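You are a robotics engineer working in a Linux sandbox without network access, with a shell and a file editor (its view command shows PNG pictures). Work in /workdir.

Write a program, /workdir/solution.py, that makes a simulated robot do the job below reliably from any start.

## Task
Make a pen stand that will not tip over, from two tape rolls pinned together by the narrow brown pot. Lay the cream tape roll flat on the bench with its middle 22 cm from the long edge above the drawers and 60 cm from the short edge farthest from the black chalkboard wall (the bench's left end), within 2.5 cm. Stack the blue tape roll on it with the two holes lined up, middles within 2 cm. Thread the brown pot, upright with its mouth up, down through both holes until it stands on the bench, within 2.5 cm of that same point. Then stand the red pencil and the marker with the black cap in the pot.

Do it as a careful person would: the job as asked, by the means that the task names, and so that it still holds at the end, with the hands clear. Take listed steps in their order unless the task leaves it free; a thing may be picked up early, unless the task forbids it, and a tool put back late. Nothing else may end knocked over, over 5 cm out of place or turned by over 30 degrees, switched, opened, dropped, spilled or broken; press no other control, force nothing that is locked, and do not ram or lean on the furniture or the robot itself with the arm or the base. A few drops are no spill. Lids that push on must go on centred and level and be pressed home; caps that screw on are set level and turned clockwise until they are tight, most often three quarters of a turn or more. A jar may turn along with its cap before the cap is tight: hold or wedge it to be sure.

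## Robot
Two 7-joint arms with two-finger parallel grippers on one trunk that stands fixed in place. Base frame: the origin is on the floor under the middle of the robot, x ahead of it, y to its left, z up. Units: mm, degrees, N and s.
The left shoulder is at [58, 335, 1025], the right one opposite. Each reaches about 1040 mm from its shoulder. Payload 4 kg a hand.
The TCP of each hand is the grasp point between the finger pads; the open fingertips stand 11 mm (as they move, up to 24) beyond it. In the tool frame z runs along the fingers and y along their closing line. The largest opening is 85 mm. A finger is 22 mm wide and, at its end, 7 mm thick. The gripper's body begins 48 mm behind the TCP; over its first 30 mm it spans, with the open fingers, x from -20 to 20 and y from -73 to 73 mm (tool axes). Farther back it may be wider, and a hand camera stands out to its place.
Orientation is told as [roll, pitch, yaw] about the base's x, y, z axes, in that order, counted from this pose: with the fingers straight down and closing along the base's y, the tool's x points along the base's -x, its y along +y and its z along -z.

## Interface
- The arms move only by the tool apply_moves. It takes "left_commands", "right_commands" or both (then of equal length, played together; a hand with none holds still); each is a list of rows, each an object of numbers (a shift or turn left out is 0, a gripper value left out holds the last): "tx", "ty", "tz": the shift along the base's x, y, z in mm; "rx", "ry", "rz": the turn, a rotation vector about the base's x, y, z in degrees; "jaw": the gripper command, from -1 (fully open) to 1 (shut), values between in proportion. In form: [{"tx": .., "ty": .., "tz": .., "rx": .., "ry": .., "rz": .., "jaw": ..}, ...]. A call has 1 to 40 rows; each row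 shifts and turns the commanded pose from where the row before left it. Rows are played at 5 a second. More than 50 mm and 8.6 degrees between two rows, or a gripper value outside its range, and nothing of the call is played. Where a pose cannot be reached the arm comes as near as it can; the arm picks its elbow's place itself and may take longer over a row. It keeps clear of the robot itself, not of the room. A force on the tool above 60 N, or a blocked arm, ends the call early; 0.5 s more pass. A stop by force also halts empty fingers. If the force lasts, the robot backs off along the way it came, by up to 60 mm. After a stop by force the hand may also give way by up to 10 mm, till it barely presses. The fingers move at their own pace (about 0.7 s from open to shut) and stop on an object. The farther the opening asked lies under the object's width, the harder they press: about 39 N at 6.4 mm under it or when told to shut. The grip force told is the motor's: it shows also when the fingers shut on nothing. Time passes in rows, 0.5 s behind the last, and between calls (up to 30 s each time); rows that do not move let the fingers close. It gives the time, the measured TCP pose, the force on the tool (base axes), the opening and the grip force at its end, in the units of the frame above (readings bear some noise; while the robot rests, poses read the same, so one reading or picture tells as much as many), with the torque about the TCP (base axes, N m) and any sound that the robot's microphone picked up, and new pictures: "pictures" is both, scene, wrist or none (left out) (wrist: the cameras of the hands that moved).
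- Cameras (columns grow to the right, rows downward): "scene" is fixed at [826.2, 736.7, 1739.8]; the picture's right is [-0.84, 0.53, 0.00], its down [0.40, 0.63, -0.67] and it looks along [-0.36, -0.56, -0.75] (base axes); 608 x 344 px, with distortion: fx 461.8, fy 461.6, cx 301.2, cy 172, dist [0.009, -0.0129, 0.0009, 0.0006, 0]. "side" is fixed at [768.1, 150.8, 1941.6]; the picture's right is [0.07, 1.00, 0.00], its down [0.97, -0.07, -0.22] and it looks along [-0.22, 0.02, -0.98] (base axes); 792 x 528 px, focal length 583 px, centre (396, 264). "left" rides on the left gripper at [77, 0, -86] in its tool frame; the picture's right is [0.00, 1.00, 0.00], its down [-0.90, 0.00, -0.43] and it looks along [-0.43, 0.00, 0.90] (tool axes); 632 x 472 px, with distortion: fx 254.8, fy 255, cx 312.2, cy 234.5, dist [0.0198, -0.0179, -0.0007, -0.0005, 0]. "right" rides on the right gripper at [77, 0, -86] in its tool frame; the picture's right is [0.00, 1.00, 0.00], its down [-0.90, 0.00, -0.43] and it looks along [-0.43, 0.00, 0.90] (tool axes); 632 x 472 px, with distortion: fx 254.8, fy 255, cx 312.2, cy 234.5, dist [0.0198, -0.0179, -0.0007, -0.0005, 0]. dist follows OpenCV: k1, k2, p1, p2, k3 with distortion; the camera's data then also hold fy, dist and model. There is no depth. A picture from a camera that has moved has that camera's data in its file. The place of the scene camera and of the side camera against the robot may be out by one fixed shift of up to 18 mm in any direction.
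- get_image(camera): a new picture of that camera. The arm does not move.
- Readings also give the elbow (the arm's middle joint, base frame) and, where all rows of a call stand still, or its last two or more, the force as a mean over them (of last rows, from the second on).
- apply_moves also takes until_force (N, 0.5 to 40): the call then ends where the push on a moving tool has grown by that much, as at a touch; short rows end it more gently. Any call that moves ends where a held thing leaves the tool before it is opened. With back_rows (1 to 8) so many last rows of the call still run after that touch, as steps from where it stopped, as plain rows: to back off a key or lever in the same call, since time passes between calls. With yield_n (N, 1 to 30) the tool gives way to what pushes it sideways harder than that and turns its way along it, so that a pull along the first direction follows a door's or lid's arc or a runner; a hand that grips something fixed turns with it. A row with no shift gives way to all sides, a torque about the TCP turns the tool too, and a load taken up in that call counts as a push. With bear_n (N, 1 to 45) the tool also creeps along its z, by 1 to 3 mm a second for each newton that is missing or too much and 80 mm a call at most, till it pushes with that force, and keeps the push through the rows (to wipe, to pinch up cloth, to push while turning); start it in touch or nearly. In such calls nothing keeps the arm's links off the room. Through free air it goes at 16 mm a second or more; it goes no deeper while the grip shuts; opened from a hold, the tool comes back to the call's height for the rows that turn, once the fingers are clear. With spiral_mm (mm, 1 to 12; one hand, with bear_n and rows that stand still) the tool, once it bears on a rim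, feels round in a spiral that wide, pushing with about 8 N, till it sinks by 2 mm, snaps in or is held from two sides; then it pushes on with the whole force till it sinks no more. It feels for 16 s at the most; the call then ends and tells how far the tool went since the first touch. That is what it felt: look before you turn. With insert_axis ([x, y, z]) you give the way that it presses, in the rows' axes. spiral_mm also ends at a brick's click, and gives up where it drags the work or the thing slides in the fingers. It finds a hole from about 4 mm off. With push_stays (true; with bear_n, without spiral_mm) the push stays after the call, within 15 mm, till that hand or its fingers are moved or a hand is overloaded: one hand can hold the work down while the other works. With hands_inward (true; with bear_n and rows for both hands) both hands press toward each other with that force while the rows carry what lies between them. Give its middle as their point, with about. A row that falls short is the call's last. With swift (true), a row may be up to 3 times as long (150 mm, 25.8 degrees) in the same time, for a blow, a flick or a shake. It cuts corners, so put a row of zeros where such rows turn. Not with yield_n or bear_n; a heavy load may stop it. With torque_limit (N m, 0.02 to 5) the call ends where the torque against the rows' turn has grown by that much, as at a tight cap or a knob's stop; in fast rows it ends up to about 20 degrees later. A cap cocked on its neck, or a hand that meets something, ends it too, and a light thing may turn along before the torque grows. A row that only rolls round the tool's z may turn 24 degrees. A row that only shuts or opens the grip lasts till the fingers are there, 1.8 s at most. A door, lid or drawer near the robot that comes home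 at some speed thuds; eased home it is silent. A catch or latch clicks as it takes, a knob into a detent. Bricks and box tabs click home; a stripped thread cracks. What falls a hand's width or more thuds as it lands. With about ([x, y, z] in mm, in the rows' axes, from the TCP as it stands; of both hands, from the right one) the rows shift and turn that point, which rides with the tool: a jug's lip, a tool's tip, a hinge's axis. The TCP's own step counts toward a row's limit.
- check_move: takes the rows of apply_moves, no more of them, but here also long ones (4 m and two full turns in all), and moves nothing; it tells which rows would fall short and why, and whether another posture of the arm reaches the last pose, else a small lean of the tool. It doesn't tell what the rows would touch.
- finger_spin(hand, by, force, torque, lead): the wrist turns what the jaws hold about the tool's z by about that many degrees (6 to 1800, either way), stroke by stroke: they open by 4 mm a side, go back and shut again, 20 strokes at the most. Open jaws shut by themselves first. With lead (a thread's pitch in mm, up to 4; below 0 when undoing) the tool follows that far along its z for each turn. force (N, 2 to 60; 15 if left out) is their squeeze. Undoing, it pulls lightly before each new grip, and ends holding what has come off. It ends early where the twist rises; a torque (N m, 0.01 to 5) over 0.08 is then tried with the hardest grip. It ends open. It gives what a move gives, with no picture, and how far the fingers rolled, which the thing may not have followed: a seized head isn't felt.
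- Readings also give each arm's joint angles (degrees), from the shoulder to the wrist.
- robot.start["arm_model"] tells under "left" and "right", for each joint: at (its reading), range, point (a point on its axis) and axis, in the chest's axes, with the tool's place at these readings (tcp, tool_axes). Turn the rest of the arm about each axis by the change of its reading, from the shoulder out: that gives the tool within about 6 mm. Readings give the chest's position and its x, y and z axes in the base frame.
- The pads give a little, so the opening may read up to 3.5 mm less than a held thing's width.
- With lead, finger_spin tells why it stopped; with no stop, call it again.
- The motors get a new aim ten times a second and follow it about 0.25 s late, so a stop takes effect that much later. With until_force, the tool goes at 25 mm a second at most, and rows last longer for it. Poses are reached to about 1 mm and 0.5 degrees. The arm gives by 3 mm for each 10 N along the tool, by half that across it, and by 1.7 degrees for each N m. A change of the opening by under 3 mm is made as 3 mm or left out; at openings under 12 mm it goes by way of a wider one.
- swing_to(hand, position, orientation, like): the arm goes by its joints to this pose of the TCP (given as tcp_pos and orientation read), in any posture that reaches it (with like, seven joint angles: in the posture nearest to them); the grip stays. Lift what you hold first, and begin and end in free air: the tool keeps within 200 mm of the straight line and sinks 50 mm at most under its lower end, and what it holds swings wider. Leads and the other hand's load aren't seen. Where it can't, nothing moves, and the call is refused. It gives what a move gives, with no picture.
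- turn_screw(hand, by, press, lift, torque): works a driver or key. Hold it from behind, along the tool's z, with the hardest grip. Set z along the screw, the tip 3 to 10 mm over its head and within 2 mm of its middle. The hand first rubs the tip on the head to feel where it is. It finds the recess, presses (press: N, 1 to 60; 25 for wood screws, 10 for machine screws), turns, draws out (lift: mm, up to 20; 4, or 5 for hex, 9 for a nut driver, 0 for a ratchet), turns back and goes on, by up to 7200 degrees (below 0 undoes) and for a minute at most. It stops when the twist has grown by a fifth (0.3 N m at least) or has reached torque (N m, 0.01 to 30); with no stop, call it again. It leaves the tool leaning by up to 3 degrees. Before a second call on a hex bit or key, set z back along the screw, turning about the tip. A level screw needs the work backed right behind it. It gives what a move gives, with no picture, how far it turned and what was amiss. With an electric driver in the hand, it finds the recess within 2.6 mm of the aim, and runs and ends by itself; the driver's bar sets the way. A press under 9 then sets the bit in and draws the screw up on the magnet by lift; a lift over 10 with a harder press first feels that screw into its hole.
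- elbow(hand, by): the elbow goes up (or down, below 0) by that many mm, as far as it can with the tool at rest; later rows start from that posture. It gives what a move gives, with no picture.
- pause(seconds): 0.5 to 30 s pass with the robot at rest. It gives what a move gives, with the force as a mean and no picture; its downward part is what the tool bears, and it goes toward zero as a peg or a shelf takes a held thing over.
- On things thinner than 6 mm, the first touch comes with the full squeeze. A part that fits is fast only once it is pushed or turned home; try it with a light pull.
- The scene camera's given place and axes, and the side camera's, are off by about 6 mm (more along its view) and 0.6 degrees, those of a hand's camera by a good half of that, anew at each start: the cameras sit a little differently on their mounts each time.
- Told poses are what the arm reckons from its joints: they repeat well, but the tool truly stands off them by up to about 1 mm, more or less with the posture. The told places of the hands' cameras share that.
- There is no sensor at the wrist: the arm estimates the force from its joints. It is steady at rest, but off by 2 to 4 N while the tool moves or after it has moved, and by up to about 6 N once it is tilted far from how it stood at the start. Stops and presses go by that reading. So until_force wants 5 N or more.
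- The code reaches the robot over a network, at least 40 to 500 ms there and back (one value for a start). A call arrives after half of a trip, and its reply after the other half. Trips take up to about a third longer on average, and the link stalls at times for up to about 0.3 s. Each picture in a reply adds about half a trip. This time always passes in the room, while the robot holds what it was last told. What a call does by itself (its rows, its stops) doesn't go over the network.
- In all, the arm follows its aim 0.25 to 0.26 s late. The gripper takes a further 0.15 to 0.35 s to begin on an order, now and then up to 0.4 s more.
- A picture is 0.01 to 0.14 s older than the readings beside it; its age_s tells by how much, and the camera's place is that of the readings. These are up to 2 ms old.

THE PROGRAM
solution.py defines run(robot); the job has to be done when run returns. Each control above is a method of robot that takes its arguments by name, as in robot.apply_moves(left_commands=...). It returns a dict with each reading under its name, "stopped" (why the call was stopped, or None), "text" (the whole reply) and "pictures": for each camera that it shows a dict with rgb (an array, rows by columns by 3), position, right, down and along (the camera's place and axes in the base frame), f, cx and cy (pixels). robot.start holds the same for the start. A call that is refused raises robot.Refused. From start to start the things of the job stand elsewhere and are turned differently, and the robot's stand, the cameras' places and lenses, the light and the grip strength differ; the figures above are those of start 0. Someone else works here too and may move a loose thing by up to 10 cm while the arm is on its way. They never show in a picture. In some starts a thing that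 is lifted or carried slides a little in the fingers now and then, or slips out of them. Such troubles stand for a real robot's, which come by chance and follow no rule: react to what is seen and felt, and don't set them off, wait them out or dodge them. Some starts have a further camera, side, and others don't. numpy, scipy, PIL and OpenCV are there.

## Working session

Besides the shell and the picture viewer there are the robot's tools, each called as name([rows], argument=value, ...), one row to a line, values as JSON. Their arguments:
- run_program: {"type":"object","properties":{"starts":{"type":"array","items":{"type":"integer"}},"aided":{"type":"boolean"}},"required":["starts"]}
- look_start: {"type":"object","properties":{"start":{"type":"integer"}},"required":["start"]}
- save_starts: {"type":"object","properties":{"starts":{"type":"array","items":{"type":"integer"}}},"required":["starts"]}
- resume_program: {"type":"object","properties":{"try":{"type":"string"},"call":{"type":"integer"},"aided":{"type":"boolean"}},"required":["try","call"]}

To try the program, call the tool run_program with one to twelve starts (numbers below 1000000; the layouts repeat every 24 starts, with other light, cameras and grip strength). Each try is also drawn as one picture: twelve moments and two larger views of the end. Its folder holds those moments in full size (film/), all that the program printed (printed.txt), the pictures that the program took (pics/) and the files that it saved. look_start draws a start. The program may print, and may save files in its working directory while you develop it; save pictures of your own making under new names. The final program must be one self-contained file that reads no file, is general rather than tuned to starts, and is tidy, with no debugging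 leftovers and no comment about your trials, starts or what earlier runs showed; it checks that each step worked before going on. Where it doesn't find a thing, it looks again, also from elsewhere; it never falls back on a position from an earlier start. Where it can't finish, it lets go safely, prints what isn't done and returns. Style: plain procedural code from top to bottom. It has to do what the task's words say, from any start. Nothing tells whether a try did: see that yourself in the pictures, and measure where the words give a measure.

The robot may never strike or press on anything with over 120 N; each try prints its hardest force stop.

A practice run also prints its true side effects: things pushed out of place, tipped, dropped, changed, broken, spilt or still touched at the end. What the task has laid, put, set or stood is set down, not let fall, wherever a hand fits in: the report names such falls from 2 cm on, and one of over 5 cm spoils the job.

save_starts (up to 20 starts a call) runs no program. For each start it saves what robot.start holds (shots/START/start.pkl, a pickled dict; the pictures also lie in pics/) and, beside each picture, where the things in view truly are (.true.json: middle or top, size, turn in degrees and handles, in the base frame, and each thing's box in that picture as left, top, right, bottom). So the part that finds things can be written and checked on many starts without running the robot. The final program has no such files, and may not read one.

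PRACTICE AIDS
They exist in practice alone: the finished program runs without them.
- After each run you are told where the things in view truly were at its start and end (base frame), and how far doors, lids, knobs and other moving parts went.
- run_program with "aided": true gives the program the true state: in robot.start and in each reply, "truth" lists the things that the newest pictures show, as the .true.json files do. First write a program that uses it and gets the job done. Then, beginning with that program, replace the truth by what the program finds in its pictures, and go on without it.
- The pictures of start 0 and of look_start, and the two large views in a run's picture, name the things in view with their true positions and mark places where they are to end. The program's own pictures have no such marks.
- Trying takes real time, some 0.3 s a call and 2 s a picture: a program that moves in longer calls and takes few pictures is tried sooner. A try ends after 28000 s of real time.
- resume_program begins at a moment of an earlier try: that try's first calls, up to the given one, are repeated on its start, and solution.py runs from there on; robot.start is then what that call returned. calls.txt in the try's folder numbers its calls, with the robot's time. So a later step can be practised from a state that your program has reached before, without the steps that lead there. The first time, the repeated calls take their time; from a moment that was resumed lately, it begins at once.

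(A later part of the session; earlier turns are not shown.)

View /tmp/last10.png

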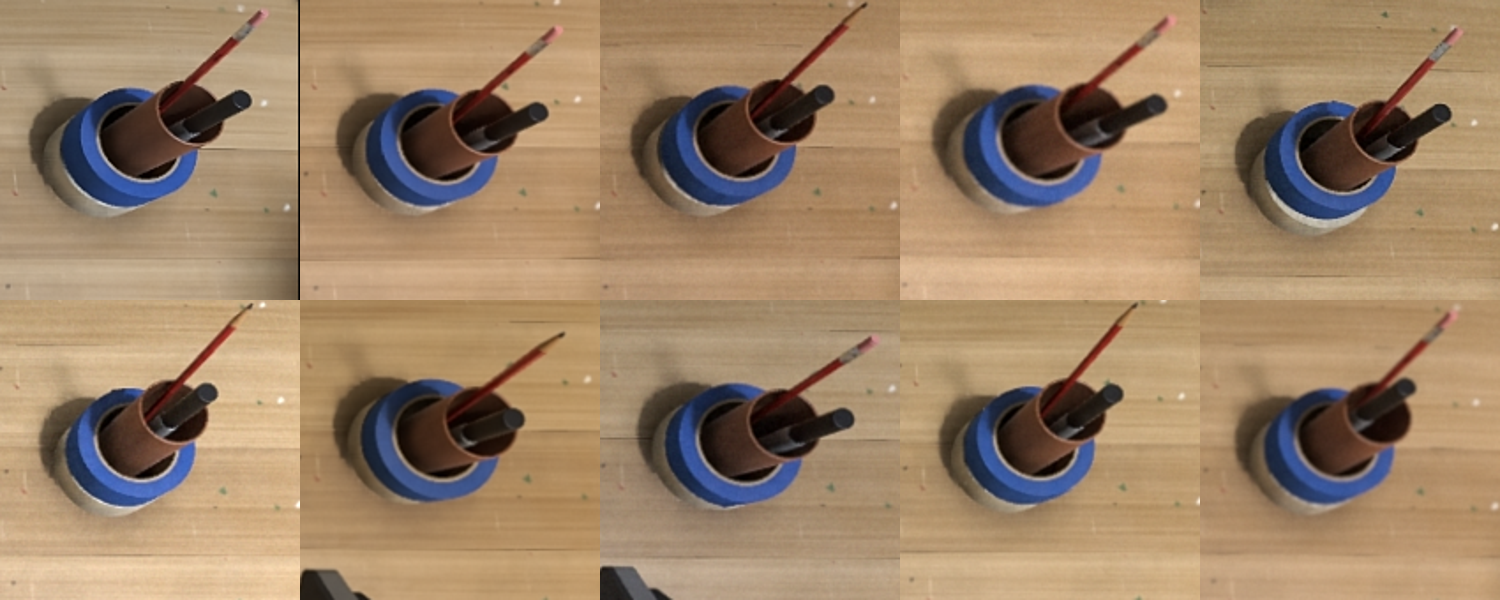

